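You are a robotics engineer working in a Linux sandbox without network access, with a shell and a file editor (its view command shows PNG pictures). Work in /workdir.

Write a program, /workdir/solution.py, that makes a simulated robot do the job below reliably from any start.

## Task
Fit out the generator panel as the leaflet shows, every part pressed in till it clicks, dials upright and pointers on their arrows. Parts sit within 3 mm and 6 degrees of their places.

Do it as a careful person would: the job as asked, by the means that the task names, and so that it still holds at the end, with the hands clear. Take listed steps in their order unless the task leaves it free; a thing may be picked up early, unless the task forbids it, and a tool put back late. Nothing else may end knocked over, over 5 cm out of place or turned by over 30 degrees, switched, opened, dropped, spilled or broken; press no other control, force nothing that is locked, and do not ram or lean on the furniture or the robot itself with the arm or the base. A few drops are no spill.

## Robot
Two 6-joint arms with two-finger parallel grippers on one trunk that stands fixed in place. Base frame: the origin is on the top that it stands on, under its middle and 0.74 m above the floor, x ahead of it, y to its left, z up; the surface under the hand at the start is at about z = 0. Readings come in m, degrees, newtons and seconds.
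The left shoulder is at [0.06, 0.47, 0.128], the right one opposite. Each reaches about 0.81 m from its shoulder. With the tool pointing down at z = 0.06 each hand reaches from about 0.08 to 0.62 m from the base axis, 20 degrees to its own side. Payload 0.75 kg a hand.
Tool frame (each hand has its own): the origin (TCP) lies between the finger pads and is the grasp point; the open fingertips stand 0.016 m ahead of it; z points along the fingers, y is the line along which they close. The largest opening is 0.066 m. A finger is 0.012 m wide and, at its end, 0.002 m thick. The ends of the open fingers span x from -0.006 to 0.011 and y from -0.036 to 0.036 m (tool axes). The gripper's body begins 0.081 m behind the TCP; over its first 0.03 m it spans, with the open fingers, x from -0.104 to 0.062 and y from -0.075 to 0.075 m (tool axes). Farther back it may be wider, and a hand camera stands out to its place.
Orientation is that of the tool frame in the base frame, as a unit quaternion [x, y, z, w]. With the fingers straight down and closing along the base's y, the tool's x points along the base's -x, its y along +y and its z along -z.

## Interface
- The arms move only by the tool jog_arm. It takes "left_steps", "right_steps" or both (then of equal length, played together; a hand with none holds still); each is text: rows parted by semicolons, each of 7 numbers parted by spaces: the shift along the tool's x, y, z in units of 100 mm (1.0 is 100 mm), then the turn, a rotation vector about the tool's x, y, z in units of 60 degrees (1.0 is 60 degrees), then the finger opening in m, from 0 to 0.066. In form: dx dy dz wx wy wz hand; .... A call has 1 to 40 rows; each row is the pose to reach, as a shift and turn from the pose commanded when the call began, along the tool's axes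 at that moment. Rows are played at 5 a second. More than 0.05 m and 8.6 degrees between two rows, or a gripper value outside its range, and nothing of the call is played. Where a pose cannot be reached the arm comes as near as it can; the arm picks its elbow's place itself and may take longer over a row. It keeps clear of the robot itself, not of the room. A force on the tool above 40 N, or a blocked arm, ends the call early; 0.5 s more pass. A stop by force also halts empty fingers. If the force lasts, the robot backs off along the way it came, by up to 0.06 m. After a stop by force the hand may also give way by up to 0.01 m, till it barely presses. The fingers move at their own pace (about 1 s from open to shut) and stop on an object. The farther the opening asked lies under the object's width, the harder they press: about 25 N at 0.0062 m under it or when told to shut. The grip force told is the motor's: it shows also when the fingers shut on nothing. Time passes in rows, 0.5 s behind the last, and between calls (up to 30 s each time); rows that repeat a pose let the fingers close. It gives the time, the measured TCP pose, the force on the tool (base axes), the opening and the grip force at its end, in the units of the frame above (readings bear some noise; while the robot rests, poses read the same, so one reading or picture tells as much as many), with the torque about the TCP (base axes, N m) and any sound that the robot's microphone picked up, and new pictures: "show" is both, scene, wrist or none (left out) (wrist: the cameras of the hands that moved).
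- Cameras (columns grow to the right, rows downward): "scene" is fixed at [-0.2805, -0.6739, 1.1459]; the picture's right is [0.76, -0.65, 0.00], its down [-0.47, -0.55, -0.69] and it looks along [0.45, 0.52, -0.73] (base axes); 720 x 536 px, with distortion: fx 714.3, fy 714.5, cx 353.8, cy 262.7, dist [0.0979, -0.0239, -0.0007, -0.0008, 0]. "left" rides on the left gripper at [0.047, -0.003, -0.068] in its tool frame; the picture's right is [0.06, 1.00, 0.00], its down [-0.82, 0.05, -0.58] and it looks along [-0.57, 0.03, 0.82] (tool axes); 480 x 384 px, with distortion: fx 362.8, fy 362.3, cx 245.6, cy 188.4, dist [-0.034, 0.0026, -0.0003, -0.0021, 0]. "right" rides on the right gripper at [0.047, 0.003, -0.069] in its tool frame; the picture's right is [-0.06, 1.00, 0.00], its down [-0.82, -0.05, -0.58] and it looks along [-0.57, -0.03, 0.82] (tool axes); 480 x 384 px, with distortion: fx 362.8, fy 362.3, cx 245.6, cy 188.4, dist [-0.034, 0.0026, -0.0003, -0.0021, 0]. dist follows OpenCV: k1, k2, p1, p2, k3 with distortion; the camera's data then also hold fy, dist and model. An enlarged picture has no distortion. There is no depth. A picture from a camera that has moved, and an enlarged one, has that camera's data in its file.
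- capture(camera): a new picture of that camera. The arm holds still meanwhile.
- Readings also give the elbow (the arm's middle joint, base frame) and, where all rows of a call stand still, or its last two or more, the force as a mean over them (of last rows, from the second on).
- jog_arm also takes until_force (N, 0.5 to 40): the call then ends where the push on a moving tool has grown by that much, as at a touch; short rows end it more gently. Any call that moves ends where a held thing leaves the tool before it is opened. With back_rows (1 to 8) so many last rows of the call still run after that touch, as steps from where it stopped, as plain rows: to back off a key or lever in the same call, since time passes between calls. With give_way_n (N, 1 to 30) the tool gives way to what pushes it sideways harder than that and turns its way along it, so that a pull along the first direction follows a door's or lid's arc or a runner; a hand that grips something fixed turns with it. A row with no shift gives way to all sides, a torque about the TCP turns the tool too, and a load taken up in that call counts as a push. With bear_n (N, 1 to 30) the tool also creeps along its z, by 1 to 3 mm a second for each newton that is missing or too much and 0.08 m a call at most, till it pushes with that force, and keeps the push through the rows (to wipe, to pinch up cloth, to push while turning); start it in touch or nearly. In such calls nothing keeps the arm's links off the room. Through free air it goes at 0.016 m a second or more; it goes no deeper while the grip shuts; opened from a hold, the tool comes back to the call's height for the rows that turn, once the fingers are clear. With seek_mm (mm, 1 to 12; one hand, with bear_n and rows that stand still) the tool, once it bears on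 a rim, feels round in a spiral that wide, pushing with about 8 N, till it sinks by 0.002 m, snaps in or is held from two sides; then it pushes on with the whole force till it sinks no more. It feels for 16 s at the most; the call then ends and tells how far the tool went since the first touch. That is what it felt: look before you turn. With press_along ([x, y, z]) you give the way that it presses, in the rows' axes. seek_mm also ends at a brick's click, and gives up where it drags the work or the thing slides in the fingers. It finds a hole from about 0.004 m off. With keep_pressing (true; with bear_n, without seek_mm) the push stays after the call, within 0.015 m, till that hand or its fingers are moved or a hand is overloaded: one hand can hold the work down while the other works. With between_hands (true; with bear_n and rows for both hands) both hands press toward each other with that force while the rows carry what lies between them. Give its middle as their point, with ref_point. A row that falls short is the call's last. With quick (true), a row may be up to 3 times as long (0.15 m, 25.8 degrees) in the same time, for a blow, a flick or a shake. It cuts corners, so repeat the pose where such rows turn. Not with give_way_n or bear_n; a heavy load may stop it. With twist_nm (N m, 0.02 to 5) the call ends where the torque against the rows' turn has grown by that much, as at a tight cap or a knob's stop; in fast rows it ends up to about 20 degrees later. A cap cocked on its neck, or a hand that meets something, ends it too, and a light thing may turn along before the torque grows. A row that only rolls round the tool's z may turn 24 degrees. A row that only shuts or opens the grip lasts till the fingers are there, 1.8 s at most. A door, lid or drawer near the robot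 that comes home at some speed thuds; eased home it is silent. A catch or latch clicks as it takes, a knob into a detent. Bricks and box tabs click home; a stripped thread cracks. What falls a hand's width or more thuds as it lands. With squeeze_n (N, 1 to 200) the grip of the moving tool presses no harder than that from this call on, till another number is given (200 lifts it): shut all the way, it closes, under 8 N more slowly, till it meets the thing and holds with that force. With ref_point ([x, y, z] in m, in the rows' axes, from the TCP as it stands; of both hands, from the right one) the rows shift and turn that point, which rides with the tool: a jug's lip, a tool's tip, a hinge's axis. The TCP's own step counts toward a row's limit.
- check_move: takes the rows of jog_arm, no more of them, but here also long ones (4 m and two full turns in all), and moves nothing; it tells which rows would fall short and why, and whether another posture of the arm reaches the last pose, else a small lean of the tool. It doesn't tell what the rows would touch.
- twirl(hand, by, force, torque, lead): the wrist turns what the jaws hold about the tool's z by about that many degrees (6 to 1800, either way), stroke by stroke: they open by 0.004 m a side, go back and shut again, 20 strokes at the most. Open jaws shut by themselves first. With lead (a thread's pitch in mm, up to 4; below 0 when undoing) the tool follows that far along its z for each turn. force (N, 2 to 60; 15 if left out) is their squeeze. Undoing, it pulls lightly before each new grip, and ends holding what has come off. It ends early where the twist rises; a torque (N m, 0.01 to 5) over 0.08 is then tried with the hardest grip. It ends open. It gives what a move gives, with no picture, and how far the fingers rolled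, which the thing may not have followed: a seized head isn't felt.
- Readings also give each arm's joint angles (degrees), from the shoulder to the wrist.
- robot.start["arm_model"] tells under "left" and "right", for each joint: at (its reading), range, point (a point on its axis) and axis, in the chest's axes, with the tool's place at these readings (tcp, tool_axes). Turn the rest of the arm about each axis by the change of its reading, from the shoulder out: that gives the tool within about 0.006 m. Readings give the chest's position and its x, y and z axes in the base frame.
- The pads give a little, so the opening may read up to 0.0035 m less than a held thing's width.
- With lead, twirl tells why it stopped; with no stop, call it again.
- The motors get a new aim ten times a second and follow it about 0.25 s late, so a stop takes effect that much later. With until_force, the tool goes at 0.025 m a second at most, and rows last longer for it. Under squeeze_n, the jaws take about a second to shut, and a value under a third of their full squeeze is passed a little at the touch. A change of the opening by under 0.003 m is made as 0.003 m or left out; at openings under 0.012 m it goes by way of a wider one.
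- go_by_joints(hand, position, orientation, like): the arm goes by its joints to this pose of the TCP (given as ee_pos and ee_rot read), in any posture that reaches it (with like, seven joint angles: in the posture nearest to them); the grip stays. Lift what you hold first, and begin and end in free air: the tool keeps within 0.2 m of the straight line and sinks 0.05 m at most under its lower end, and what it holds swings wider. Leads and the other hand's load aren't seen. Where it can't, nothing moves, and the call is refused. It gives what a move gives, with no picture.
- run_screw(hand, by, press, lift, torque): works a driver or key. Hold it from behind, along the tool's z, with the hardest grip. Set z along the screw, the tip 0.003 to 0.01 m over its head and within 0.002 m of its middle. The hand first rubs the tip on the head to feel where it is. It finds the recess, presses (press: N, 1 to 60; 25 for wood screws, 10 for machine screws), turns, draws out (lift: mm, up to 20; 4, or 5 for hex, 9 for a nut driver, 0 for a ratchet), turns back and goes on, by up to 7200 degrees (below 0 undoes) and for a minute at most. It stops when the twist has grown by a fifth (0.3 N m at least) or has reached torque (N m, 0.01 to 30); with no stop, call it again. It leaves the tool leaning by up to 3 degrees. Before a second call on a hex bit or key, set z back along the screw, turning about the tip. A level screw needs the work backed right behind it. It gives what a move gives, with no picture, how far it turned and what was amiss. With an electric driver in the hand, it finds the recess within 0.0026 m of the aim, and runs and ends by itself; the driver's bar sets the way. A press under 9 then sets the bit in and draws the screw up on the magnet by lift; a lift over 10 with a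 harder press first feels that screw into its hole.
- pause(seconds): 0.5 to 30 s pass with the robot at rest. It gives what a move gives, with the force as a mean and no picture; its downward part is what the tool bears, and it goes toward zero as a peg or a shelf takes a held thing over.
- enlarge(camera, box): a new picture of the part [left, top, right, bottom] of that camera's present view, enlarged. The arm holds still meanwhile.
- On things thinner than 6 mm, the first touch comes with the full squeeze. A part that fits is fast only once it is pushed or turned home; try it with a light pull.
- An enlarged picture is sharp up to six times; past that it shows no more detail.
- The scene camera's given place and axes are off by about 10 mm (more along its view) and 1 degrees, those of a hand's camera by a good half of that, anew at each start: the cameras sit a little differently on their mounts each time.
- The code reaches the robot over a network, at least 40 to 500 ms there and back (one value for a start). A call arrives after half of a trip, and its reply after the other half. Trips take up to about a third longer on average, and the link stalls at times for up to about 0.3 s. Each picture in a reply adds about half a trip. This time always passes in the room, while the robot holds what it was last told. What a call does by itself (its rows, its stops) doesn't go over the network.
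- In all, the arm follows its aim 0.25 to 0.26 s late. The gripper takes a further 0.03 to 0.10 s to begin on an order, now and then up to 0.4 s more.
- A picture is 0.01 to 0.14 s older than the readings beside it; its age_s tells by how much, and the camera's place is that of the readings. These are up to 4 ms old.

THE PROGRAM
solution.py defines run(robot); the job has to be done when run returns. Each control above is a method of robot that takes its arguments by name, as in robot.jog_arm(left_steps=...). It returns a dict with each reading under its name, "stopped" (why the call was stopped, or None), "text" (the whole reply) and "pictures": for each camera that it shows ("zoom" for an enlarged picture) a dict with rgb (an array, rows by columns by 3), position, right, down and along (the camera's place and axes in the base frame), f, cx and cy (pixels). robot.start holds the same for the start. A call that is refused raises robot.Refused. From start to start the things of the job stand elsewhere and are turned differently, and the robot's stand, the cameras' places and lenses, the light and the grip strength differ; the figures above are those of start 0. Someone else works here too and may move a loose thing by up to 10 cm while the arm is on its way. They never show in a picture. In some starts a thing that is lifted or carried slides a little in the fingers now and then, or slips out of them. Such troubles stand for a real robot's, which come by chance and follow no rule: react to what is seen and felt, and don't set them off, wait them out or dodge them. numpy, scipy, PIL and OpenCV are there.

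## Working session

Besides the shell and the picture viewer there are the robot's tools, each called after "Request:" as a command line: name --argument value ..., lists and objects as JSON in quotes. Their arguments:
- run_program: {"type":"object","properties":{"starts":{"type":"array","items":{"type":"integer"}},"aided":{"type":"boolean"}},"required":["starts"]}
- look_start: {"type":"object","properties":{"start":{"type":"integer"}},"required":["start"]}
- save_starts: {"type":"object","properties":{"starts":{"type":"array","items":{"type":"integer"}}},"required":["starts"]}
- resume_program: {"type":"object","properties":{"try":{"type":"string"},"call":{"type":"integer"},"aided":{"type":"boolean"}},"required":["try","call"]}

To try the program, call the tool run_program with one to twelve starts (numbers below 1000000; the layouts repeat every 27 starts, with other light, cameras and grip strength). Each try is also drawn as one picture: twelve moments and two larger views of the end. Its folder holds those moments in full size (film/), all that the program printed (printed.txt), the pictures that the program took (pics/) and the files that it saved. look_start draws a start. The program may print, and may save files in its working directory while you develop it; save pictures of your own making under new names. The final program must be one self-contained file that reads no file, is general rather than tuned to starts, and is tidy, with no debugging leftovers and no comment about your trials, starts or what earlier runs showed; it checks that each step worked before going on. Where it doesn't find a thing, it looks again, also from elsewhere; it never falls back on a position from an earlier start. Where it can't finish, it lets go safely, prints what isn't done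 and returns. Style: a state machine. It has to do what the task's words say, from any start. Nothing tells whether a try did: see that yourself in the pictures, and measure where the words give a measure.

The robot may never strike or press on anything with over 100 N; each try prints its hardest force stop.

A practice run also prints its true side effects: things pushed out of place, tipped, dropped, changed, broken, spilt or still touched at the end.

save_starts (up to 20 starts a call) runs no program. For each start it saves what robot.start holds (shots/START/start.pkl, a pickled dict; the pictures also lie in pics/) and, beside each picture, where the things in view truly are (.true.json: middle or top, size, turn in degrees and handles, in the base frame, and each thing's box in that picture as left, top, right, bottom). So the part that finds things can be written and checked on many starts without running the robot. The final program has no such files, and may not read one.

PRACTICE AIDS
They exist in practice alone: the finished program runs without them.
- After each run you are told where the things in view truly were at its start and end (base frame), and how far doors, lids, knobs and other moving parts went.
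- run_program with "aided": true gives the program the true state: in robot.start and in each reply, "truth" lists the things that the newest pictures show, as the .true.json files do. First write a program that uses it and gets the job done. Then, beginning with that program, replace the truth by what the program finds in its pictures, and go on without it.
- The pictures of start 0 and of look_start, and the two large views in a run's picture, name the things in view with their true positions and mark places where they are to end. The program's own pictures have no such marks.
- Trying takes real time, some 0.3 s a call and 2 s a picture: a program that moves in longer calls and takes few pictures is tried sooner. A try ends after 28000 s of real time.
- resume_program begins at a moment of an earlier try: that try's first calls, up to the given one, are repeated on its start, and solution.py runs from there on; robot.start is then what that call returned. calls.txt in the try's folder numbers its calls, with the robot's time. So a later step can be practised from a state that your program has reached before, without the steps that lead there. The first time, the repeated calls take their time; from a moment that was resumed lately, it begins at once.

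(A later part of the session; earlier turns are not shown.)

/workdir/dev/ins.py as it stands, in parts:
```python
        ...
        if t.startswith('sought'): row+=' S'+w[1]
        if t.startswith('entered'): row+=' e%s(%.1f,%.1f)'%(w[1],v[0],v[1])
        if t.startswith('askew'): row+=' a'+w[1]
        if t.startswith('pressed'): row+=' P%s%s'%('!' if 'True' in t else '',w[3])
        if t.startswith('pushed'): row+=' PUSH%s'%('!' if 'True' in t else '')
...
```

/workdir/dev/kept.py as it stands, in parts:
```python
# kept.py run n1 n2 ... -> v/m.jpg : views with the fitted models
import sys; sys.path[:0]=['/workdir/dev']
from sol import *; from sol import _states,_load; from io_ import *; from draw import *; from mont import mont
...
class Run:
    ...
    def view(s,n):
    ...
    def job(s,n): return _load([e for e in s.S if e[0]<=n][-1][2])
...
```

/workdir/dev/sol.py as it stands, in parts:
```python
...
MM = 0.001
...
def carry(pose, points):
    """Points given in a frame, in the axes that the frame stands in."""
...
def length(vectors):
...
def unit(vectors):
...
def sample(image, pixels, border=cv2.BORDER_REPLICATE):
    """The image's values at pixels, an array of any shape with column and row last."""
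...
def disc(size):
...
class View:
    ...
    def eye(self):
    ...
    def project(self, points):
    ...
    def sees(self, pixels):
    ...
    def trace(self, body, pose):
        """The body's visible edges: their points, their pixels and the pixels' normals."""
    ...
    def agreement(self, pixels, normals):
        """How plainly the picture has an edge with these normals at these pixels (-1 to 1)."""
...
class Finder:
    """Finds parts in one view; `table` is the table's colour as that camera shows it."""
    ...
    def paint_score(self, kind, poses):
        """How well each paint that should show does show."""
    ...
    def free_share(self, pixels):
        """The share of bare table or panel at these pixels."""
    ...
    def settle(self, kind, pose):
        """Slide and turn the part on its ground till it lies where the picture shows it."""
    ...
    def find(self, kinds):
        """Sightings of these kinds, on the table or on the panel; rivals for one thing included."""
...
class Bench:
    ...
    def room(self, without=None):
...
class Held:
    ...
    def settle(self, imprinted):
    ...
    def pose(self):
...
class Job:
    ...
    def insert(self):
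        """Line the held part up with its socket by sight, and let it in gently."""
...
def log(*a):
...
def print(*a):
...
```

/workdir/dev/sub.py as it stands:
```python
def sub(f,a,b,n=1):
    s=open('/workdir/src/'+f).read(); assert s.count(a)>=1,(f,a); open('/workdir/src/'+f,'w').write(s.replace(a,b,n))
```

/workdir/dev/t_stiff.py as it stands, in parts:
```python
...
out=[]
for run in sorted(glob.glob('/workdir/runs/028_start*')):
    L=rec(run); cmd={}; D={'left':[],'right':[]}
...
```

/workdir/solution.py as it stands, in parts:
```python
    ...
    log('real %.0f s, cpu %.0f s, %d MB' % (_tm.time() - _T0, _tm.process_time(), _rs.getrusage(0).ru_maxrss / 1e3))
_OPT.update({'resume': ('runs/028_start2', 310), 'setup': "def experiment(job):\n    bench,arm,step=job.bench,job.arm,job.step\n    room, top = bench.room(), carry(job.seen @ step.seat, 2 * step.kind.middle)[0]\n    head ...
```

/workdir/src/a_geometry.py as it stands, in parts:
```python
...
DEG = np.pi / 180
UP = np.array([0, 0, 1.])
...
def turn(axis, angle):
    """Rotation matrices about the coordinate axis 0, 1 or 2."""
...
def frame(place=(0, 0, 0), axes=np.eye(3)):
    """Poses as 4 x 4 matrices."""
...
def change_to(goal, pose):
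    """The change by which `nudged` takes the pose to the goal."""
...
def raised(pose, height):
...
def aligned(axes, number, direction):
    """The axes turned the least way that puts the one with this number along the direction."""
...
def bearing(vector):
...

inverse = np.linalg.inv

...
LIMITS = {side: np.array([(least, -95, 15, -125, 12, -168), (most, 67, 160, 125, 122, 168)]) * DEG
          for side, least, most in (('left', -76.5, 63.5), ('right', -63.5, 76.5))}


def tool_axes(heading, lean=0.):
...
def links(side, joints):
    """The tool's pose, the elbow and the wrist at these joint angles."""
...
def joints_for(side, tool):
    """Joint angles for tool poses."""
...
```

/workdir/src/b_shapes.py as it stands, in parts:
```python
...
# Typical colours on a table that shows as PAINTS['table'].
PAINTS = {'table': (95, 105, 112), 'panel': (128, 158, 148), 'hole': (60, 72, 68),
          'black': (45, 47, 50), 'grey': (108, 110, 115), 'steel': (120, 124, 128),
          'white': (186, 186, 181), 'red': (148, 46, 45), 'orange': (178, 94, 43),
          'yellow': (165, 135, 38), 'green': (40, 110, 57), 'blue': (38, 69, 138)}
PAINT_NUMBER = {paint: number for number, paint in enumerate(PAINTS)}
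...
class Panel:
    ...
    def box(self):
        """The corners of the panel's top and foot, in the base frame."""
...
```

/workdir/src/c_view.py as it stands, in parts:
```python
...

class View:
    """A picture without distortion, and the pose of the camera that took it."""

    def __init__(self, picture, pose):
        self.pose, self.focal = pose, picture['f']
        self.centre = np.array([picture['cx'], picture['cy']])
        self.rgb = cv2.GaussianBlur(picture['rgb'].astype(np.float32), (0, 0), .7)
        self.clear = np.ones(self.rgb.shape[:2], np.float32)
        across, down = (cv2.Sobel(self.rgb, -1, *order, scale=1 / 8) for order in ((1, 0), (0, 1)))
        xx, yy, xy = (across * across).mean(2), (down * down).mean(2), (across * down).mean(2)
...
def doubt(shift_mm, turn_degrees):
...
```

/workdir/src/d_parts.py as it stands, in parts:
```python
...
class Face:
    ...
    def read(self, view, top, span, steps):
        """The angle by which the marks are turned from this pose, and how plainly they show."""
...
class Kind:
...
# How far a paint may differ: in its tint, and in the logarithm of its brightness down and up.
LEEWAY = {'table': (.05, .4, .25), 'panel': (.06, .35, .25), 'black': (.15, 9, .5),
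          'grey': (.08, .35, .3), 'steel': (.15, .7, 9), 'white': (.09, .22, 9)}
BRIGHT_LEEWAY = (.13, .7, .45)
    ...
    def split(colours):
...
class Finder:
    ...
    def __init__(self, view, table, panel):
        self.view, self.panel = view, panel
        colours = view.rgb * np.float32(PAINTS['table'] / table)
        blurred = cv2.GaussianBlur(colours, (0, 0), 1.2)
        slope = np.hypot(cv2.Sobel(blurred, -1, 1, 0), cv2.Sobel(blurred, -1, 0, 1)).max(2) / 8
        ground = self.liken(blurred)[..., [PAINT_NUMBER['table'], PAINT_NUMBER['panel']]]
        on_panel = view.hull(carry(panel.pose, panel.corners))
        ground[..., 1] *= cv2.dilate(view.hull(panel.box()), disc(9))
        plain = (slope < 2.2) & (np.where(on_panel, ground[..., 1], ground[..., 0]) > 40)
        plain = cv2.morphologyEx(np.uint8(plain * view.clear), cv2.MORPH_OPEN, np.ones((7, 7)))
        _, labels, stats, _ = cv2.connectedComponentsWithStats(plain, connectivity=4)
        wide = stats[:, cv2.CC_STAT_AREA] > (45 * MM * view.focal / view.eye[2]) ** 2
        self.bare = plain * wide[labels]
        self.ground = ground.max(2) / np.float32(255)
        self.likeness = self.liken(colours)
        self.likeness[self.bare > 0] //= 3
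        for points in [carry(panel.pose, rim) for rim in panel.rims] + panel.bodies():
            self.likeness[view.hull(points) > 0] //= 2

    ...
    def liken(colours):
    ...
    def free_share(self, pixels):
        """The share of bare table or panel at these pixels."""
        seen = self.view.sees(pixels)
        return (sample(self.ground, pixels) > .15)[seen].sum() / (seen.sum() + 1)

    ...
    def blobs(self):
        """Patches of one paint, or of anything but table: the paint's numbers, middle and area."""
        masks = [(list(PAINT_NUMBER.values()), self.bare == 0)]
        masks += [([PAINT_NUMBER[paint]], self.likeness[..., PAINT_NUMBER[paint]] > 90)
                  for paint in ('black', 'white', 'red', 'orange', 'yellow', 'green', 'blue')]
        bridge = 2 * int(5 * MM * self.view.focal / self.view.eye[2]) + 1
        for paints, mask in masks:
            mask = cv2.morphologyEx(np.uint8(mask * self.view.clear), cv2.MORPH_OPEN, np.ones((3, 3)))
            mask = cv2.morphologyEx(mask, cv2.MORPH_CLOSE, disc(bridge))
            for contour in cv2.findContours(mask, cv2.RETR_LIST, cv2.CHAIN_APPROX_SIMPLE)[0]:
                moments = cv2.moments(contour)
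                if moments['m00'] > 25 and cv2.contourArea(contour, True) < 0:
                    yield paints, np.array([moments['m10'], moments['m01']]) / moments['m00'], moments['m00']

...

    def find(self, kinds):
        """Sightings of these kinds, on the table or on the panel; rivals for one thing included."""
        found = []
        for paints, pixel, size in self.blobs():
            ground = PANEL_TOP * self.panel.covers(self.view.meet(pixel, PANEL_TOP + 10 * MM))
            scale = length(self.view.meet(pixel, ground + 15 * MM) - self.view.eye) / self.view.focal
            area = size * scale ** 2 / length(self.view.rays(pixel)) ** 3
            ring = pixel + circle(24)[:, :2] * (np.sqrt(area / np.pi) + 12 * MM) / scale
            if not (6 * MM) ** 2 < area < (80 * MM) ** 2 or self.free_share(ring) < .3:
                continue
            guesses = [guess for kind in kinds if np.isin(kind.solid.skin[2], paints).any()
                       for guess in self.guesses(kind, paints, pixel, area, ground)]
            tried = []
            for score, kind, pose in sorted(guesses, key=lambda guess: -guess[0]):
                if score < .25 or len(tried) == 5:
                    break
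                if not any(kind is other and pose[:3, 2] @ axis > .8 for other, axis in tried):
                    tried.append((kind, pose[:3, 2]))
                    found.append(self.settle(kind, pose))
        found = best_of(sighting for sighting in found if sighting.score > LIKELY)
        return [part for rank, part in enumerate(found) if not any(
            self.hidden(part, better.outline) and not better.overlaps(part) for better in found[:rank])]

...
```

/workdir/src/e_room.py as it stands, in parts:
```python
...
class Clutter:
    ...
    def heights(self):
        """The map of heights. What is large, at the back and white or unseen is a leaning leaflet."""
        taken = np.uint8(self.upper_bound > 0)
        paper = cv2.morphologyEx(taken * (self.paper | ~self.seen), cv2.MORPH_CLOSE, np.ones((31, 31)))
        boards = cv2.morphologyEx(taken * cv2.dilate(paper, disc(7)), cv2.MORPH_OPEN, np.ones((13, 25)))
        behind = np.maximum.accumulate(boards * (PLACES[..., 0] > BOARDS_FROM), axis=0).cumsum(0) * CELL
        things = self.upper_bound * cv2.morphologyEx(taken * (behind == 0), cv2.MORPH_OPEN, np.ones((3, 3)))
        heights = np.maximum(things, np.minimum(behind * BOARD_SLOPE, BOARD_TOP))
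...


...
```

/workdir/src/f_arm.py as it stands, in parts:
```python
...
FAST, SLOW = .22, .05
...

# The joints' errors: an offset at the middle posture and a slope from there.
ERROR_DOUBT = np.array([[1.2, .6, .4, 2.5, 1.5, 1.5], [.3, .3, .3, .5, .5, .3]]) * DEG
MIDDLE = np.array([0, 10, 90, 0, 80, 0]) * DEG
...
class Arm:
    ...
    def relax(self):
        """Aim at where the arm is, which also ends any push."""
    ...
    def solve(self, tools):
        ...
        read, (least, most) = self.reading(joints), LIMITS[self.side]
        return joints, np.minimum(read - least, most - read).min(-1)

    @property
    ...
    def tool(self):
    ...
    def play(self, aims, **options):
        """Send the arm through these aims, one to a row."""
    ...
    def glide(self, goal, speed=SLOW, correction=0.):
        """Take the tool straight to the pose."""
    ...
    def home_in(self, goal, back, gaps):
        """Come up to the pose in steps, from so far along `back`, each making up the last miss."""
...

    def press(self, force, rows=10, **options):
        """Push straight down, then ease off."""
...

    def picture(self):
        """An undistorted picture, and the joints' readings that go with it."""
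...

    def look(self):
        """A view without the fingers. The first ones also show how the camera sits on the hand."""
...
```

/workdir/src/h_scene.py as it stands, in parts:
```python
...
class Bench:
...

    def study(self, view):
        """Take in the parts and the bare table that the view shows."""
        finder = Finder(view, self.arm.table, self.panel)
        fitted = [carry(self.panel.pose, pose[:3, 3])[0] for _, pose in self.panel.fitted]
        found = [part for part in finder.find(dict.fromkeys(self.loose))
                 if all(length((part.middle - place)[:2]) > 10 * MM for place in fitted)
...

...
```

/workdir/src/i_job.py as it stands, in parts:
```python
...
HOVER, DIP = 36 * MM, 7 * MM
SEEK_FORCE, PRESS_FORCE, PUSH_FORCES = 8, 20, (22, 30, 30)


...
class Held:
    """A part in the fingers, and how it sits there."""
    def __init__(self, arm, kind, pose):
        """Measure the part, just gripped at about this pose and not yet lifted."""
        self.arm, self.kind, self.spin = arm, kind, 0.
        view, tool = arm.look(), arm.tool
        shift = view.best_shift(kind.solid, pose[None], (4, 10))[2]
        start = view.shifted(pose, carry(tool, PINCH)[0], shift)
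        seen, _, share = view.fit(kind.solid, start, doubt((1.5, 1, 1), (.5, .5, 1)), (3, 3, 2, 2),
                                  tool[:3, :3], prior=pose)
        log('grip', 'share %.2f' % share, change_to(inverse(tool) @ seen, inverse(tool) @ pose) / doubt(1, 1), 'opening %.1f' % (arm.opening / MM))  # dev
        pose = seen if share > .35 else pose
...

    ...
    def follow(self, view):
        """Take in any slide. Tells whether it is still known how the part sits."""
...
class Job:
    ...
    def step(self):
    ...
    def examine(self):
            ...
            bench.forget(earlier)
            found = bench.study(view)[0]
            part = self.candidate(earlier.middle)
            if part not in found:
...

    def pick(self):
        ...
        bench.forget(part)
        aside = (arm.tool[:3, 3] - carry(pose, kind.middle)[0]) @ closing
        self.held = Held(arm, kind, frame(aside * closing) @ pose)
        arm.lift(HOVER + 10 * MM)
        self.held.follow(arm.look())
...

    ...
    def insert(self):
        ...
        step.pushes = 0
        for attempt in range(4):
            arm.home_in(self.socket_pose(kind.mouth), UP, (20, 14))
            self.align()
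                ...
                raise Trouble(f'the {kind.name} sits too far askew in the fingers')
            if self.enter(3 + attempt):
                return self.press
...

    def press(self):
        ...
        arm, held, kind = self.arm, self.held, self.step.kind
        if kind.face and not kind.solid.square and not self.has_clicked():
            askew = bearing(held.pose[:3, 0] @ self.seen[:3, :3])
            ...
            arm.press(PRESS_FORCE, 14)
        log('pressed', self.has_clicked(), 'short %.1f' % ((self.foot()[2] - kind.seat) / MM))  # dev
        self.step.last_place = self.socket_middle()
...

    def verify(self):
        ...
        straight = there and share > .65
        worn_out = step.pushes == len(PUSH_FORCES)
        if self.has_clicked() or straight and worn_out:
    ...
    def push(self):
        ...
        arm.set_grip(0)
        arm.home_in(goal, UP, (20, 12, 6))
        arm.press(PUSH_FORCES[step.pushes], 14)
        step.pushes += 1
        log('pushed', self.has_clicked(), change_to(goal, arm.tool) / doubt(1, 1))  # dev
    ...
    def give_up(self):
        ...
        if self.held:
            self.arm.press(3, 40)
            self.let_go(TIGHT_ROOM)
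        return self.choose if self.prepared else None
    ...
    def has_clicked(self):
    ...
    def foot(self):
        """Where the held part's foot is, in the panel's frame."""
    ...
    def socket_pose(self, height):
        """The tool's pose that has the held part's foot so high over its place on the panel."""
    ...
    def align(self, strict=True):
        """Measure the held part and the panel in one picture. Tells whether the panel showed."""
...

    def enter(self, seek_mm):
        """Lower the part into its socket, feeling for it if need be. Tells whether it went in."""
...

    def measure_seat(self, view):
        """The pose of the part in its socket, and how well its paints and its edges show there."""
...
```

View /workdir/v/m.jpg

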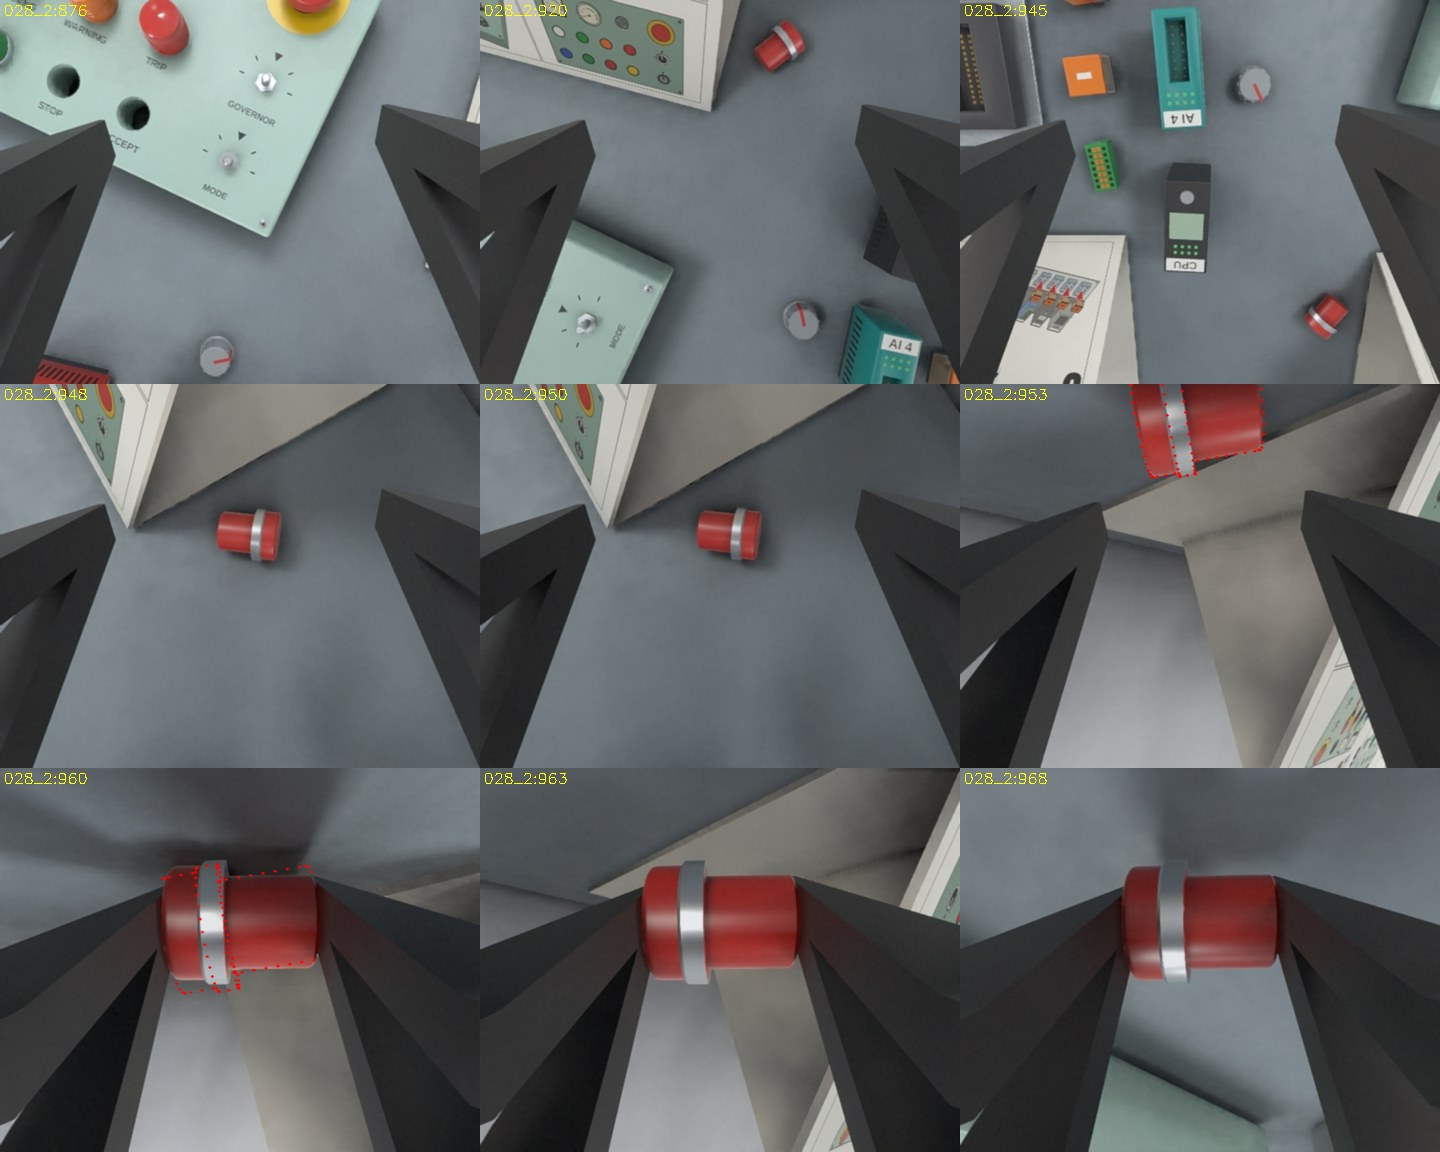

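```bash
cd /workdir/dev; cat > /tmp/t.py <<'EOF'
import sys; sys.path.insert(0,'/workdir/dev')
from kept import *
def parts(F,kind,pose):
    self=F
    _, pixels, normals = self.view.trace(kind.solid, pose)
    hull = cv2.convexHull(self.view.project(carry(pose, kind.solid.rims[0])).astype(np.float32))[:, 0]
    outer = np.array([cv2.pointPolygonTest(hull, pixel, True) < 1 for pixel in pixels.tolist()])
    edges = np.average(self.view.agreement(pixels, normals), weights=1 + 2 * outer)
    halo = pixels[outer] + unit(pixels[outer] - hull.mean(0)) * (3 * MM * self.view.focal / length(pose[:3, 3] - self.view.eye))
    return 'paint %.2f edges %.2f free %.2f'%(self.paint_score(kind,pose),edges,self.free_share(halo)), np.median(sample(self.view.rgb,halo),0)/self.view.table
for run,ns in (('028_start2',(920,945,948,950,975,999)),('028_start14',(1148,1150,1305))):
  R=Run('/workdir/runs/'+run)
  for n in ns:
    v=R.view(n); job=R.job(n); F=Finder(v,v.table,job.bench.panel)
    L=F.find(dict.fromkeys(job.bench.loose))+[F.settle(s.kind,s.pose) for s in R.job(1147).bench.sightings if s.kind.name=='black knob' and '14' in run]
    for p in L: print(n,p.kind.name,'%.2f'%p.score,p.middle*1e3,*parts(F,p.kind,p.pose))
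EOF
python3 /tmp/t.py; cat t_sur.py t_det.py
```

```text
920 grey knob 0.40 [ 377.11 -124.98    9.03] paint 0.64 edges 0.57 free 0.82 [0.7 0.7 0.7]
920 red button 0.24 [583.05 -47.41  13.88] paint 0.66 edges 0.47 free 0.55 [0.53 0.51 0.51]
945 grey knob 0.28 [ 375.63 -126.7     8.99] paint 0.60 edges 0.41 free 0.83 [0.8  0.79 0.8 ]
945 red button 0.21 [580.55 -49.33  14.01] paint 0.76 edges 0.46 free 0.42 [0.56 0.54 0.54]
948 red button 0.30 [584.2  -48.84  13.86] paint 0.81 edges 0.52 free 0.56 [0.52 0.5  0.51]
950 red button 0.26 [584.2  -48.9   13.86] paint 0.78 edges 0.53 free 0.44 [0.46 0.45 0.45]
975 red button 0.41 [228.78 -90.06  13.64] paint 0.76 edges 0.52 free 0.90 [0.9  0.89 0.89]
999 red button 0.44 [200.39 -89.9   15.95] paint 0.83 edges 0.56 free 0.96 [0.91 0.9  0.91]
1148 black knob 0.31 [461.24  43.51   9.02] paint 0.88 edges 0.57 free 0.48 [0.43 0.43 0.43]
# replay the survey's study calls offline and compare with the truth
from kept import *; import json,time,sol
sol.log=lambda *a:None
def kind_of(name):
    w=name.split(); return KINDS[{'meter':'speed meter','gauge':'oil gauge','buzzer':'buzzer','bulb':'bulb'}.get(w[-1]) or ('mushroom button' if 'mush' in name else w[0]+' '+w[-1])]
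def truth(st): return [(kind_of(t['name']),np.array(t['centre'])) for t in json.load(open(f'/workdir/shots/{st%27}/pics/000_scene.true.json'))['things'][1:]]
def replay(run):
    R=Run(run); n1=R.S[1][0]; job=R.job(n1); b=job.bench; b.sightings=[]; b.clutter=Clutter(); b.panel.__dict__.update({**Panel().__dict__,'pose':b.panel.pose})
    ns=[int(l[1:].split()[0]) for l in open(run+'/log.txt') if ' study ' in l]; t0=time.time(); ns=[n for n in ns if n<=n1]
    for n in ns:
        v=R.view(n); b.arm=b.arms[v.side]; b.study(v)
    P=b.parts(); tr=truth(int(run.split('start')[1]))
    print(run,'%.1fs/view'%((time.time()-t0)/len(ns)),'missed',[(k.name,c) for k,c in tr if not any(p.kind is k and length(p.middle-c)<.015 for p in P)],
      'other',[(p.kind.name,round(float(p.score),2),(p.middle/MM).astype(int).tolist()) for p in b.sightings if not any(length(p.middle-c)<.015 for k,c in tr)])
    return job
if __name__=='__main__':
    for run in sys.argv[1:]: replay(run)
from sur import *
import time
import d_parts; d_parts.LIKELY=.1
for st in [int(a) for a in sys.argv[1:]] or RUNS:
    P,V=load(st); T=tables(st,P,V); tr=truth(st); A=[]; t0=time.time(); ims=[]; per={}
    for n,(v,t) in enumerate(zip(V,T)):
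        F=Finder(v,t,P); f=F.find(KINDS.values()); A+=f; im=img(v,1); im[(F.bare>0)]=im[(F.bare>0)]*(.8,1,.8)
        for s in f:
            s.view=n
            if s.score>.2: dots(im,v,s.kind.solid,s.pose,1); cv2.putText(im,'%s %.2f'%(s.kind.name[:9],s.score),tuple(v.project(s.middle).astype(int)+(8,12*sum(o.overlaps(s) for o in f if o.score>s.score))),0,.42,(0,255,255),1)
        ims.append(im)
        for i,(k,c,_,_) in enumerate(tr):
            if v.sees(v.project(c+circle(8)*k.solid.radius)).all(): per.setdefault(i,[]).append(max([s.score for s in f if s.kind is k and length(s.middle-c)<.012]+[0]))
    print('start',st,'%.2f s a view'%((time.time()-t0)/len(V)),T[0].round(),T[-1].round()); B=best_of(A); used=[]
    for i,(k,c,yaw,tilt) in enumerate(tr):
        m=[s for s in B if s.kind is k and length(s.middle-c)<.012]; riv=[s for s in B if s.kind is not k and length(s.middle-c)<.012]; used+=m+riv
        print('  %-15s'%k.name,'%.2f %3.0f %.1fmm'%(m[0].score,np.arccos(m[0].pose[2,2].clip(-1,1))/DEG,length((m[0].middle-c)[:2])/MM) if m else 'MISSED',' '.join('%.0f'%(x*100) for x in per.get(i,[])),'| rival %s %.2f'%(riv[0].kind.name,riv[0].score) if riv else '')
    print('  other:',[(s.kind.name,round(float(s.score),2),int(np.arccos(s.pose[2,2].clip(-1,1))/DEG),(s.middle/MM).astype(int).tolist()) for s in B if s not in used and s.score>.2][:12])
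    cv2.imwrite(f'v/det{st}.jpg',mont(ims[:20],5,400,320))Traceback (most recent call last):
  File "/tmp/t.py", line 16, in <module>
    for p in L: print(n,p.kind.name,'%.2f'%p.score,p.middle*1e3,*parts(F,p.kind,p.pose))
                                                                 ~~~~~^^^^^^^^^^^^^^^^^
  File "/tmp/t.py", line 8, in parts
    edges = np.average(self.view.agreement(pixels, normals), weights=1 + 2 * outer)
    raise ZeroDivisionError(
        "Weights sum to zero, can't be normalized")
ZeroDivisionError: Weights sum to zero, can't be normalized
```

```bash
cd /workdir && cat > /tmp/e2.py <<'EOF'
import sys; sys.path.insert(0,'/workdir/dev')
from sub import sub
sub('b_shapes.py',"""PAINTS = {'table': (95, 105, 112), 'panel': (128, 158, 148), 'hole': (60, 72, 68),
          'black': (45, 47, 50), 'grey': (108, 110, 115), 'steel': (120, 124, 128),
          'white': (186, 186, 181), 'red': (148, 46, 45), 'orange': (178, 94, 43),
          'yellow': (165, 135, 38), 'green': (40, 110, 57), 'blue': (38, 69, 138)}""",
"""PAINTS = {'table': (95, 105, 112), 'shade': (47, 51, 54), 'panel': (128, 158, 148),
          'hole': (60, 72, 68), 'black': (45, 47, 50), 'grey': (108, 110, 115),
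          'steel': (120, 124, 128), 'white': (186, 186, 181), 'red': (148, 46, 45),
          'orange': (178, 94, 43), 'yellow': (165, 135, 38), 'green': (40, 110, 57),
          'blue': (38, 69, 138)}""")
f='d_parts.py'
sub(f,"""LEEWAY = {'table': (.05, .4, .25), 'panel': (.06, .35, .25), 'black': (.15, 9, .5),
          'grey': (.08, .35, .3), 'steel': (.15, .7, 9), 'white': (.09, .22, 9)}""",
"""LEEWAY = {'table': (.05, .4, .25), 'shade': (.05, .25, .3), 'panel': (.06, .35, .25),
          'black': (.15, 9, .5), 'grey': (.08, .35, .3), 'steel': (.15, .7, 9),
          'white': (.09, .22, 9)}""")
a=open('/workdir/src/'+f).read(); i=a.index("        ground = self.liken(blurred)"); j=a.index("        self.likeness = self.liken(colours)")
sub(f,a[i:j],"""        lit, shaded, top = (self.liken(blurred)[..., PAINT_NUMBER[paint]] > 40
                            for paint in ('table', 'shade', 'panel'))
        on_panel = view.hull(carry(panel.pose, panel.corners))
        plain = (slope < 2.2) * np.where(on_panel, top, lit | shaded) * view.clear
        plain = cv2.morphologyEx(np.uint8(plain), cv2.MORPH_OPEN, np.ones((7, 7)))
        patches = cv2.connectedComponents(plain, connectivity=4)[1]
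        sizes = np.bincount(patches.ravel(), np.where(on_panel, top, lit).ravel())
        self.bare = plain * (sizes > (45 * MM * view.focal / view.eye[2]) ** 2)[patches]
        self.ground = (lit | top * cv2.dilate(view.hull(panel.box()), disc(9))
                       | shaded * cv2.dilate(self.bare, disc(9))).astype(np.float32)
""")
sub(f,"return (sample(self.ground, pixels) > .15)[seen].sum() / (seen.sum() + 1)","return sample(self.ground, pixels)[seen].sum() / (seen.sum() + 1)")
sub(f,'''    def find(self, kinds):
        """Sightings of these kinds, on the table or on the panel; rivals for one thing included."""
        found = []
''','''    def find(self, kinds, expected=()):
        """Sightings of these kinds, on the table or on the panel; rivals for one thing included."""
        found = [self.settle(part.kind, part.pose) for part in expected
                 if part.kind in kinds and self.view.sees(self.view.project(part.middle))]
''')
f='h_scene.py'
sub(f,'''    def study(self, view):
        """Take in the parts and the bare table that the view shows."""''','''    def study(self, view, expected=()):
        """Take in the parts and the bare table that the view shows."""''')
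sub(f,"finder.find(dict.fromkeys(self.loose))","finder.find(dict.fromkeys(self.loose), [*self.sightings, *expected])")
sub('i_job.py',"found = bench.study(view)[0]\n            part","found = bench.study(view, [earlier])[0]\n            part")
sub('a_geometry.py',"""          for side, least, most in (('left', -76.5, 63.5), ('right', -63.5, 76.5))}
""","""          for side, least, most in (('left', -76.5, 63.5), ('right', -63.5, 76.5))}
MOST_FOLD = 232 * DEG  # of elbow and wrist together, or the hand would meet the upper arm
""")
sub('f_arm.py',"""        return joints, np.minimum(read - least, most - read).min(-1)
""","""        return joints, np.minimum(np.minimum(read - least, most - read).min(-1),
                                  MOST_FOLD - read[..., 2] - read[..., 4])
""")
EOF
cd dev; python3 t_sur.py ../runs/028_start{0,2,3,14,22}; cd ..; python3 /tmp/e2.py && python3 dev/build.py "dict()" && cd dev && python3 t_sur.py ../runs/028_start{0,2,3,14,22};  python3 t_f.py ../runs/028_start14 1148 1155 1305; cp ../v/m.jpg ../v/m1.jpg;  python3 t_f.py ../runs/028_start2 920 945 948
```

```text
../runs/028_start0 1.0s/view missed [('bulb', array([0.33, 0.28, 0.01]))] other [('black knob', 0.55, [339, 377, 9]), ('grey knob', 0.49, [618, -169, 8]), ('yellow button', 0.38, [402, 502, 13]), ('buzzer', 0.24, [607, -175, 16]), ('red lens', 0.23, [241, -300, 14]), ('buzzer', 0.22, [335, 378, 16]), ('bulb', 0.21, [522, -199, 6]), ('black knob', 0.2, [618, -169, 8])]
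../runs/028_start2 1.0s/view missed [('red button', array([ 0.58, -0.05,  0.01]))] other [('grey knob', 0.52, [375, -124, 9]), ('black knob', 0.5, [427, 431, 9]), ('yellow button', 0.41, [176, 547, 14]), ('buzzer', 0.31, [432, 425, 16]), ('buzzer', 0.28, [376, -117, 16]), ('bulb', 0.25, [516, -135, 6])]
../runs/028_start3 0.8s/view missed [] other [('black knob', 0.53, [348, 359, 9]), ('grey knob', 0.45, [509, -197, 9]), ('yellow button', 0.28, [113, 334, 14]), ('buzzer', 0.24, [505, -198, 16]), ('red lens', 0.23, [247, -348, 14]), ('bulb', 0.22, [421, -261, 6]), ('buzzer', 0.21, [353, 361, 16]), ('mushroom button', 0.2, [242, -282, 24])]
../runs/028_start14 0.9s/view missed [] other [('black knob', 0.6, [462, 43, 8]), ('grey knob', 0.51, [467, 195, 8]), ('yellow button', 0.4, [164, 177, 13]), ('buzzer', 0.32, [468, 201, 16]), ('buzzer', 0.29, [463, 44, 16]), ('bulb', 0.24, [506, -307, 6]), ('red lens', 0.22, [244, -350, 14])]
../runs/028_start22 0.9s/view missed [] other [('black knob', 0.58, [277, 411, 9]), ('grey knob', 0.39, [348, -227, 9]), ('yellow button', 0.38, [408, 439, 13]), ('buzzer', 0.36, [278, 411, 16]), ('buzzer', 0.26, [352, -221, 16]), ('bulb', 0.2, [508, -271, 6])]
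2224 lines
../runs/028_start0 1.1s/view missed [] other [('black knob', 0.56, [339, 377, 9]), ('grey knob', 0.49, [618, -169, 8]), ('yellow button', 0.36, [402, 502, 13]), ('buzzer', 0.24, [607, -175, 16]), ('red lens', 0.24, [241, -300, 14]), ('buzzer', 0.22, [335, 378, 16]), ('bulb', 0.2, [522, -199, 6]), ('black knob', 0.2, [618, -169, 8])]
../runs/028_start2 1.1s/view missed [] other [('grey knob', 0.54, [375, -124, 8]), ('black knob', 0.5, [428, 432, 9]), ('yellow button', 0.39, [176, 547, 14]), ('buzzer', 0.31, [432, 425, 16]), ('buzzer', 0.28, [376, -117, 16]), ('bulb', 0.24, [516, -135, 6]), ('red lens', 0.22, [246, -247, 14])]
../runs/028_start3 0.9s/view missed [] other [('black knob', 0.53, [348, 359, 9]), ('grey knob', 0.44, [509, -197, 9]), ('yellow button', 0.27, [113, 334, 14]), ('buzzer', 0.26, [506, -201, 16]), ('red lens', 0.24, [247, -348, 14]), ('mushroom button', 0.23, [242, -282, 24]), ('bulb', 0.22, [421, -261, 6]), ('orange lens', 0.21, [308, -350, 13]), ('buzzer', 0.21, [353, 361, 16]), ('red button', 0.21, [245, -347, 16])]
../runs/028_start14 1.0s/view missed [] other [('black knob', 0.58, [462, 45, 8]), ('grey knob', 0.5, [467, 195, 8]), ('yellow button', 0.39, [164, 177, 13]), ('buzzer', 0.37, [468, 203, 16]), ('bulb', 0.24, [506, -307, 6]), ('buzzer', 0.22, [463, 59, 16]), ('red lens', 0.21, [244, -350, 14])]
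../runs/028_start22 0.9s/view missed [] other [('black knob', 0.58, [277, 411, 9]), ('grey knob', 0.41, [347, -227, 9]), ('yellow button', 0.36, [408, 439, 13]), ('buzzer', 0.36, [278, 411, 16]), ('buzzer', 0.26, [352, -221, 16]), ('bulb', 0.2, [508, -271, 6])]
1148 table [132.66 144.14 151.53] [('black knob', np.float64(0.51))]
   old black knob 0.51 [464.89  44.58   9.11] -> 0.51 [461.24  43.51   9.02] paint 0.88
   old buzzer 0.23 [463.4   44.03  16.61] -> 0.27 [462.52  46.46  16.53] paint 0.89
1155 table [132.66 144.14 151.53] []
1305 table [132.66 144.14 151.53] [('black knob', np.float64(0.57))]
   old black knob 0.59 [462.69  42.51   8.98] -> 0.57 [462.65  43.62   8.72] paint 0.90
   old black knob 0.23 [426.09  71.72  13.37] -> 0.02 [427.69  70.34  13.38] paint 0.72
920 table [102.27 112.78 117.64] [('grey knob', np.float64(0.4)), ('red button', np.float64(0.31))]
   old grey knob 0.4 [ 377.11 -124.98    9.03] -> 0.4 [ 377.13 -124.99    8.97] paint 0.64
945 table [102.27 112.78 117.64] [('grey knob', np.float64(0.28)), ('red button', np.float64(0.26))]
   old grey knob 0.4 [ 377.11 -124.98    9.03] -> 0.28 [ 375.64 -126.75    8.92] paint 0.60
   old red button 0.21 [580.55 -49.33  14.01] -> 0.26 [580.56 -49.36  14.05] paint 0.77
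948 table [102.27 112.78 117.64] [('red button', np.float64(0.44))]
   old red button 0.21 [580.55 -49.33  14.01] -> 0.44 [584.18 -48.83  13.89] paint 0.81
```

View /workdir/v/m.jpg

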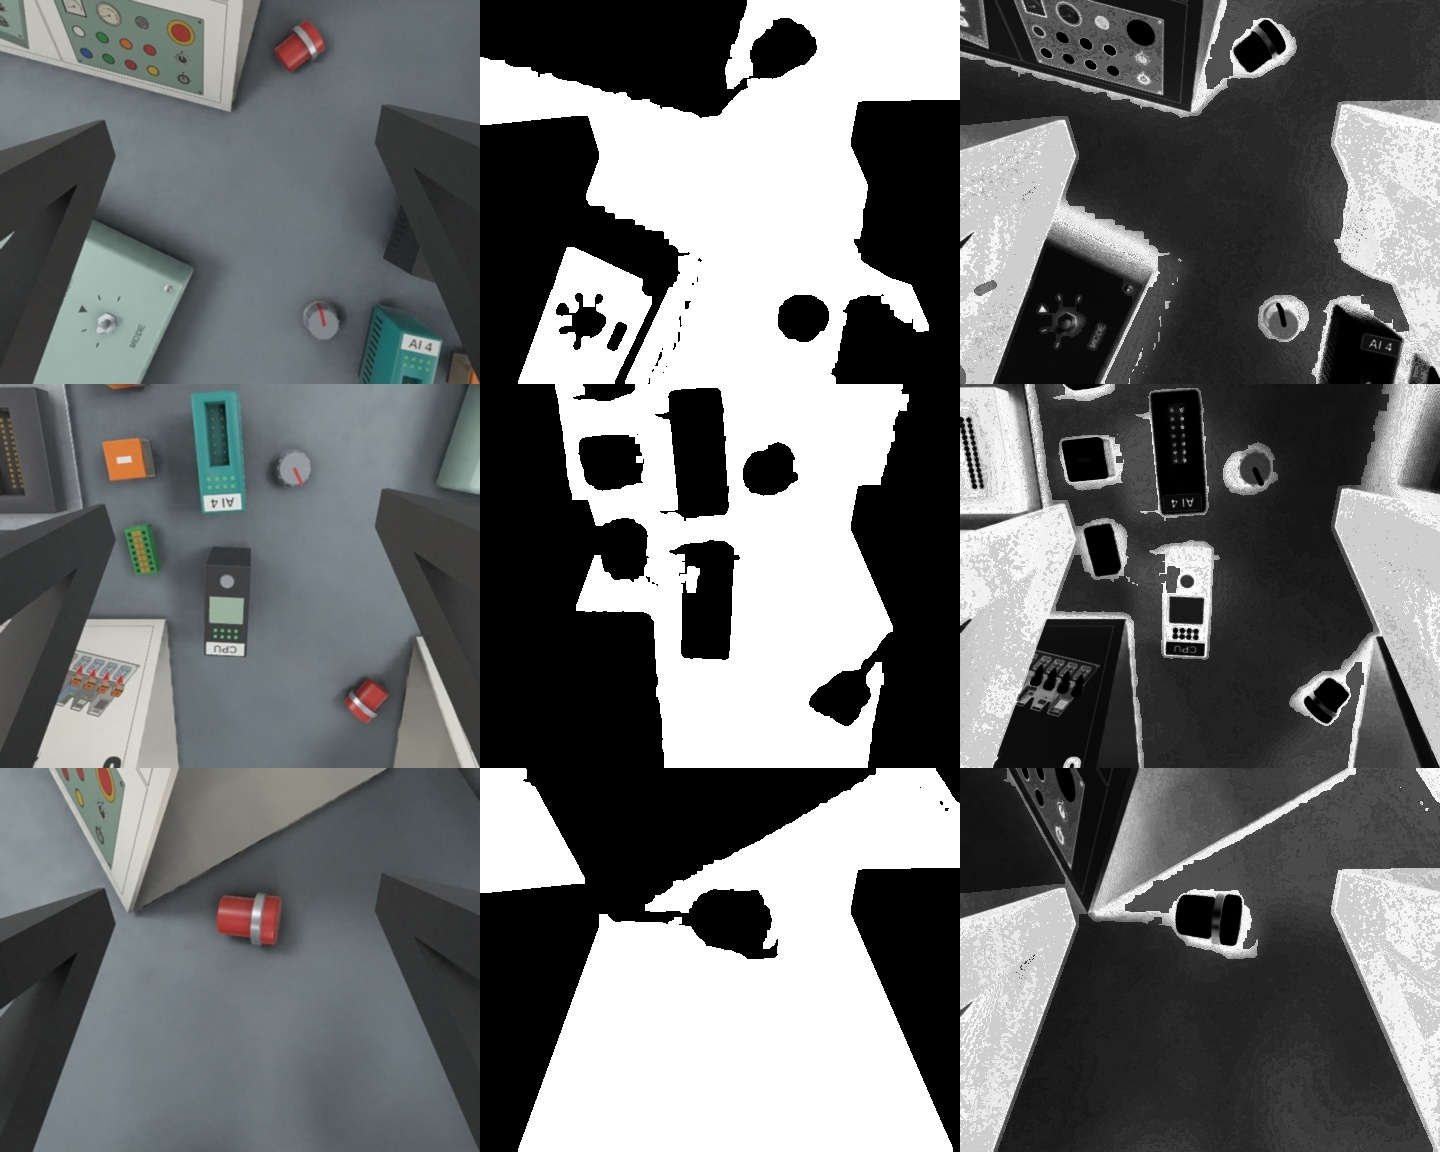

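```bash
cd /workdir && cat > /tmp/e3.py <<'EOF'
import sys; sys.path.insert(0,'/workdir/dev')
from sub import sub
def between(f,a,b,new):
    s=open('/workdir/src/'+f).read(); i=s.index(a); j=s.index(b,i); open('/workdir/src/'+f,'w').write(s[:i]+new+s[j:])
f='d_parts.py'
between(f,"        plain = (slope < 2.2) *","        patches = cv2","""        lit, smooth = np.where(on_panel, top, lit), (slope < 2.2) * view.clear
        plain = opened(smooth * lit, 7) | opened(smooth * (lit | shaded > on_panel), 15)
""")
sub(f,"(lit | shaded > on_panel)","(lit | (shaded > on_panel))")
sub(f,"np.where(on_panel, top, lit).ravel())","lit.ravel())")
sub(f,"""            mask = cv2.morphologyEx(np.uint8(mask * self.view.clear), cv2.MORPH_OPEN, np.ones((3, 3)))
            mask = cv2.morphologyEx(mask, cv2.MORPH_CLOSE, disc(bridge))
""","""            mask = cv2.morphologyEx(opened(mask * self.view.clear, 3), cv2.MORPH_CLOSE, disc(bridge))
""")
sub('c_view.py','''class View:
''','''def opened(mask, size):
    """The mask without the bits into which no box of this size fits."""
    return cv2.morphologyEx(np.uint8(mask), cv2.MORPH_OPEN, np.ones(np.broadcast_to(size, 2)))


class View:
''')
f='e_room.py'
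sub(f,"boards = cv2.morphologyEx(taken * cv2.dilate(paper, disc(7)), cv2.MORPH_OPEN, np.ones((13, 25)))","boards = opened(taken * cv2.dilate(paper, disc(7)), (13, 25))")
sub(f,"cv2.morphologyEx(taken * (behind == 0), cv2.MORPH_OPEN, np.ones((3, 3)))","opened(taken * (behind == 0), 3)")
sub('a_geometry.py','''inverse = np''','''def spiral(radius, count):
    """Level shifts that circle twice, out to the radius and back to the middle."""
    shares = np.arange(1, count + 1) / count
    return radius * np.sqrt(4 * shares * (1 - shares))[:, None] * turn(2, 4 * np.pi * shares)[..., 0]


inverse = np''')
f='f_arm.py'
sub(f,'''
# The joints' errors''','''STIFFNESS = np.array([200, 300, 450, 35, 50, 25])  # N m for each radian

# The joints' errors''')
between(f,"    def press(self, force","    def picture",'''    def stir(self, goal, radius):
        """Circle slowly round the pose."""
        self.follow(joints_for(self.side, frame(spiral(radius, 48)) @ goal), SLOW / 4)

    def press(self, forces, sway=0.):
        """Push straight down with one force after the other till it clicks, then ease off.

        The soft joints give way sideways as well as upward, so they are driven aslant.
        """
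        places = links(self.side, self.joints + 1e-4 * np.eye(7, 6))[0][:, :3, 3]
        levers = places[:6] - places[6]
        way = unit(-(levers[:, 2] / STIFFNESS) @ levers)
        way = unit(np.r_[way[:2], min(way[2], -1.4 * length(way[:2]))])
        along = way @ links(self.side, self.aim + self.joints - self.read)[0][:3, :3]
        shifts = np.vstack([np.zeros((5, 3)), spiral(sway, 16 if sway else 4)])
        aims, clicks = joints_for(self.side, frame(shifts) @ links(self.side, self.aim)[0]), self.clicks
        before = self.tool  # dev
        for force in forces:
            self.play(aims, bear_n=-force * way[2], press_along=along.tolist())
            log('bear', force, way, 'drift', change_to(self.tool, before) / doubt(1, 1), self.reply[self.side + '_ft_force'])  # dev
            if self.clicks > clicks or self.reply['stopped']:
                break
        self.relax()

''')
f='i_job.py'
sub(f,"SEEK_FORCE, PRESS_FORCE, PUSH_FORCES = 8, 20, (22, 30, 30)\n","""PRESS_FORCES, MOST_PUSHES = np.array([12, 18]), 4
# For each try at entering a socket: the aim's offset along x and y, and how wide to stir, in mm.
ENTRIES = np.array([(0, 0, 2.5), (0, 0, 3.5), (1, 0, 4), (-.5, .9, 4), (-.5, -.9, 5)]) * MM
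""")
between(f,"        view, tool = arm.look(), arm.tool\n        shift","        shift = view.best","""        view, tool = arm.look(), arm.tool
        middle, closing, axis = carry(pose, kind.middle)[0], tool[:3, 1], pose[:3, 2]
        along = closing * (closing @ axis)
        axes = aligned(pose[:3, :3], 2, unit(max(along, axis - along, key=length)))
        pose = frame(middle + closing * (closing @ (tool[:3, 3] - middle)) - axes @ kind.middle, axes)
""")
sub(f,"""        aside = (arm.tool[:3, 3] - carry(pose, kind.middle)[0]) @ closing
        self.held = Held(arm, kind, frame(aside * closing) @ pose)
""","""        self.held = Held(arm, kind, pose)
""")
sub(f,'"""Measure the part, just gripped at about this pose and not yet lifted."""','"""Measure the part that stood at this pose till the fingers just now shut on it."""')
sub(f,"for attempt in range(4):\n            arm.home_in","for *offset, radius in ENTRIES:\n            arm.home_in")
sub(f,"if self.enter(3 + attempt):","if self.enter(frame((*offset, 0)), radius):")
between(f,"        if kind.face and not kind.solid.square and not self.has_clicked():","        log('pressed'","""        askew = bearing(held.pose[:3, 0] @ self.seen[:3, :3]) if kind.face else 0
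        log('askew %.1f' % (askew / DEG))  # dev
        goal = held.pose @ frame(axes=turn(2, -askew * (not kind.solid.square))) @ inverse(held.hold)
        rest = self.foot()[2] - kind.seat
        if not self.has_clicked():
            arm.glide(goal)
            arm.glide(raised(goal, -rest), SLOW / 2)
            log('lowered %.1f' % ((self.foot()[2] - kind.seat) / MM))  # dev
        if not self.has_clicked():
            arm.press(PRESS_FORCES)
""")
sub(f,"worn_out = step.pushes == len(PUSH_FORCES)","worn_out = step.pushes == MOST_PUSHES")
sub(f,"""        arm.home_in(goal, UP, (20, 12, 6))
        arm.press(PUSH_FORCES[step.pushes], 14)
""","""        arm.home_in(goal, UP, (20, 12, 6, 2, -1))
        arm.press(PRESS_FORCES + 4 * step.pushes, 1.5 * MM * step.pushes)
""")
sub(f,"""            self.arm.press(3, 40)
""","""            outline = carry(self.held.pose, failed.kind.solid.rims[0])
            drop = min(self.bench.room().gap(outline).min(), outline[:, 2].min())
            self.arm.glide(raised(self.arm.tool, -drop))
""")
between(f,"    def enter(self, seek_mm):","    def measure_seat",'''    def enter(self, offset, radius):
        """Lower the part into its socket, stirring if it sticks. Tells whether it went in."""
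        arm, kind = self.arm, self.step.kind
        mouth = offset @ self.socket_pose(kind.mouth)
        for gap in (8, 4, 1.5):
            arm.glide(raised(mouth, gap * MM), correction=.8)
        miss = change_to(raised(mouth, 1.5 * MM), arm.tool)
        log('at mouth', miss / doubt(1, 1))  # dev
        if length(miss[:2]) > 3 * MM:
            return False
        arm.glide(raised(mouth, -DIP), SLOW / 3, correction=.5)
        log('dipped %.1f' % ((kind.mouth - self.foot()[2]) / MM), change_to(raised(mouth, -DIP), arm.tool) / doubt(1, 1))  # dev
        if self.foot()[2] > kind.mouth - DIP + 2 * MM:
            arm.stir(raised(mouth, -DIP), radius)
            log('sought %.1f' % ((kind.mouth - self.foot()[2]) / MM))  # dev
        self.align(strict=False)
        off, upright = self.foot() - self.step.seat[:3, 3], self.held.pose[:3, 2] @ self.seen[:3, 2]
        log('entered %.1f' % ((kind.mouth - self.foot()[2]) / MM), off / MM, 'tilt %.1f' % (np.arccos(upright) / DEG))  # dev
        return self.has_clicked() or (self.foot()[2] < kind.mouth - .6 * DIP
                                      and length(off[:2]) < 3 * MM and upright > np.cos(5 * DEG))

''')
EOF
python3 /tmp/e3.py && python3 dev/build.py "dict()" && cd dev && python3 t_sur.py ../runs/028_start{0,2} && python3 - <<'EOF'
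import re
s=open('/workdir/dev/ins.py').read()
s=s.replace("        if t.startswith('askew'): row+=' a'+w[1]\n","        if t.startswith('askew') and abs(float(w[1]))>1: row+=' a'+w[1]\n        if t.startswith('lowered'): row+=' l'+w[1]\n        if t.startswith('bear'):\n            d=[float(x) for x in re.findall(r'\\[(.*?)\\]',t)[1].split()]; row+=' B%s(%.1f,%.1f,%.1f)'%(w[1],*d[:3])\n")
s=s.replace("row+=' e%s(%.1f,%.1f)'%(w[1],v[0],v[1])","row+=' e%s(%.1f,%.1f)'%(w[1],v[0],v[1])+(' t'+w[-1] if float(w[-1])>3 else '')")
open('/workdir/dev/ins.py','w').write(s)
EOF
```

```text
2263 lines
../runs/028_start0 1.1s/view missed [] other [('black knob', 0.56, [339, 377, 9]), ('grey knob', 0.49, [618, -169, 8]), ('yellow button', 0.36, [402, 502, 13]), ('buzzer', 0.24, [607, -175, 16]), ('red lens', 0.24, [241, -300, 14]), ('buzzer', 0.22, [335, 378, 16]), ('bulb', 0.2, [522, -199, 6]), ('black knob', 0.2, [618, -169, 8])]
../runs/028_start2 1.0s/view missed [] other [('grey knob', 0.54, [375, -124, 8]), ('black knob', 0.5, [428, 432, 9]), ('yellow button', 0.39, [176, 547, 14]), ('buzzer', 0.31, [432, 425, 16]), ('buzzer', 0.28, [376, -117, 16]), ('bulb', 0.24, [516, -135, 6])]
```

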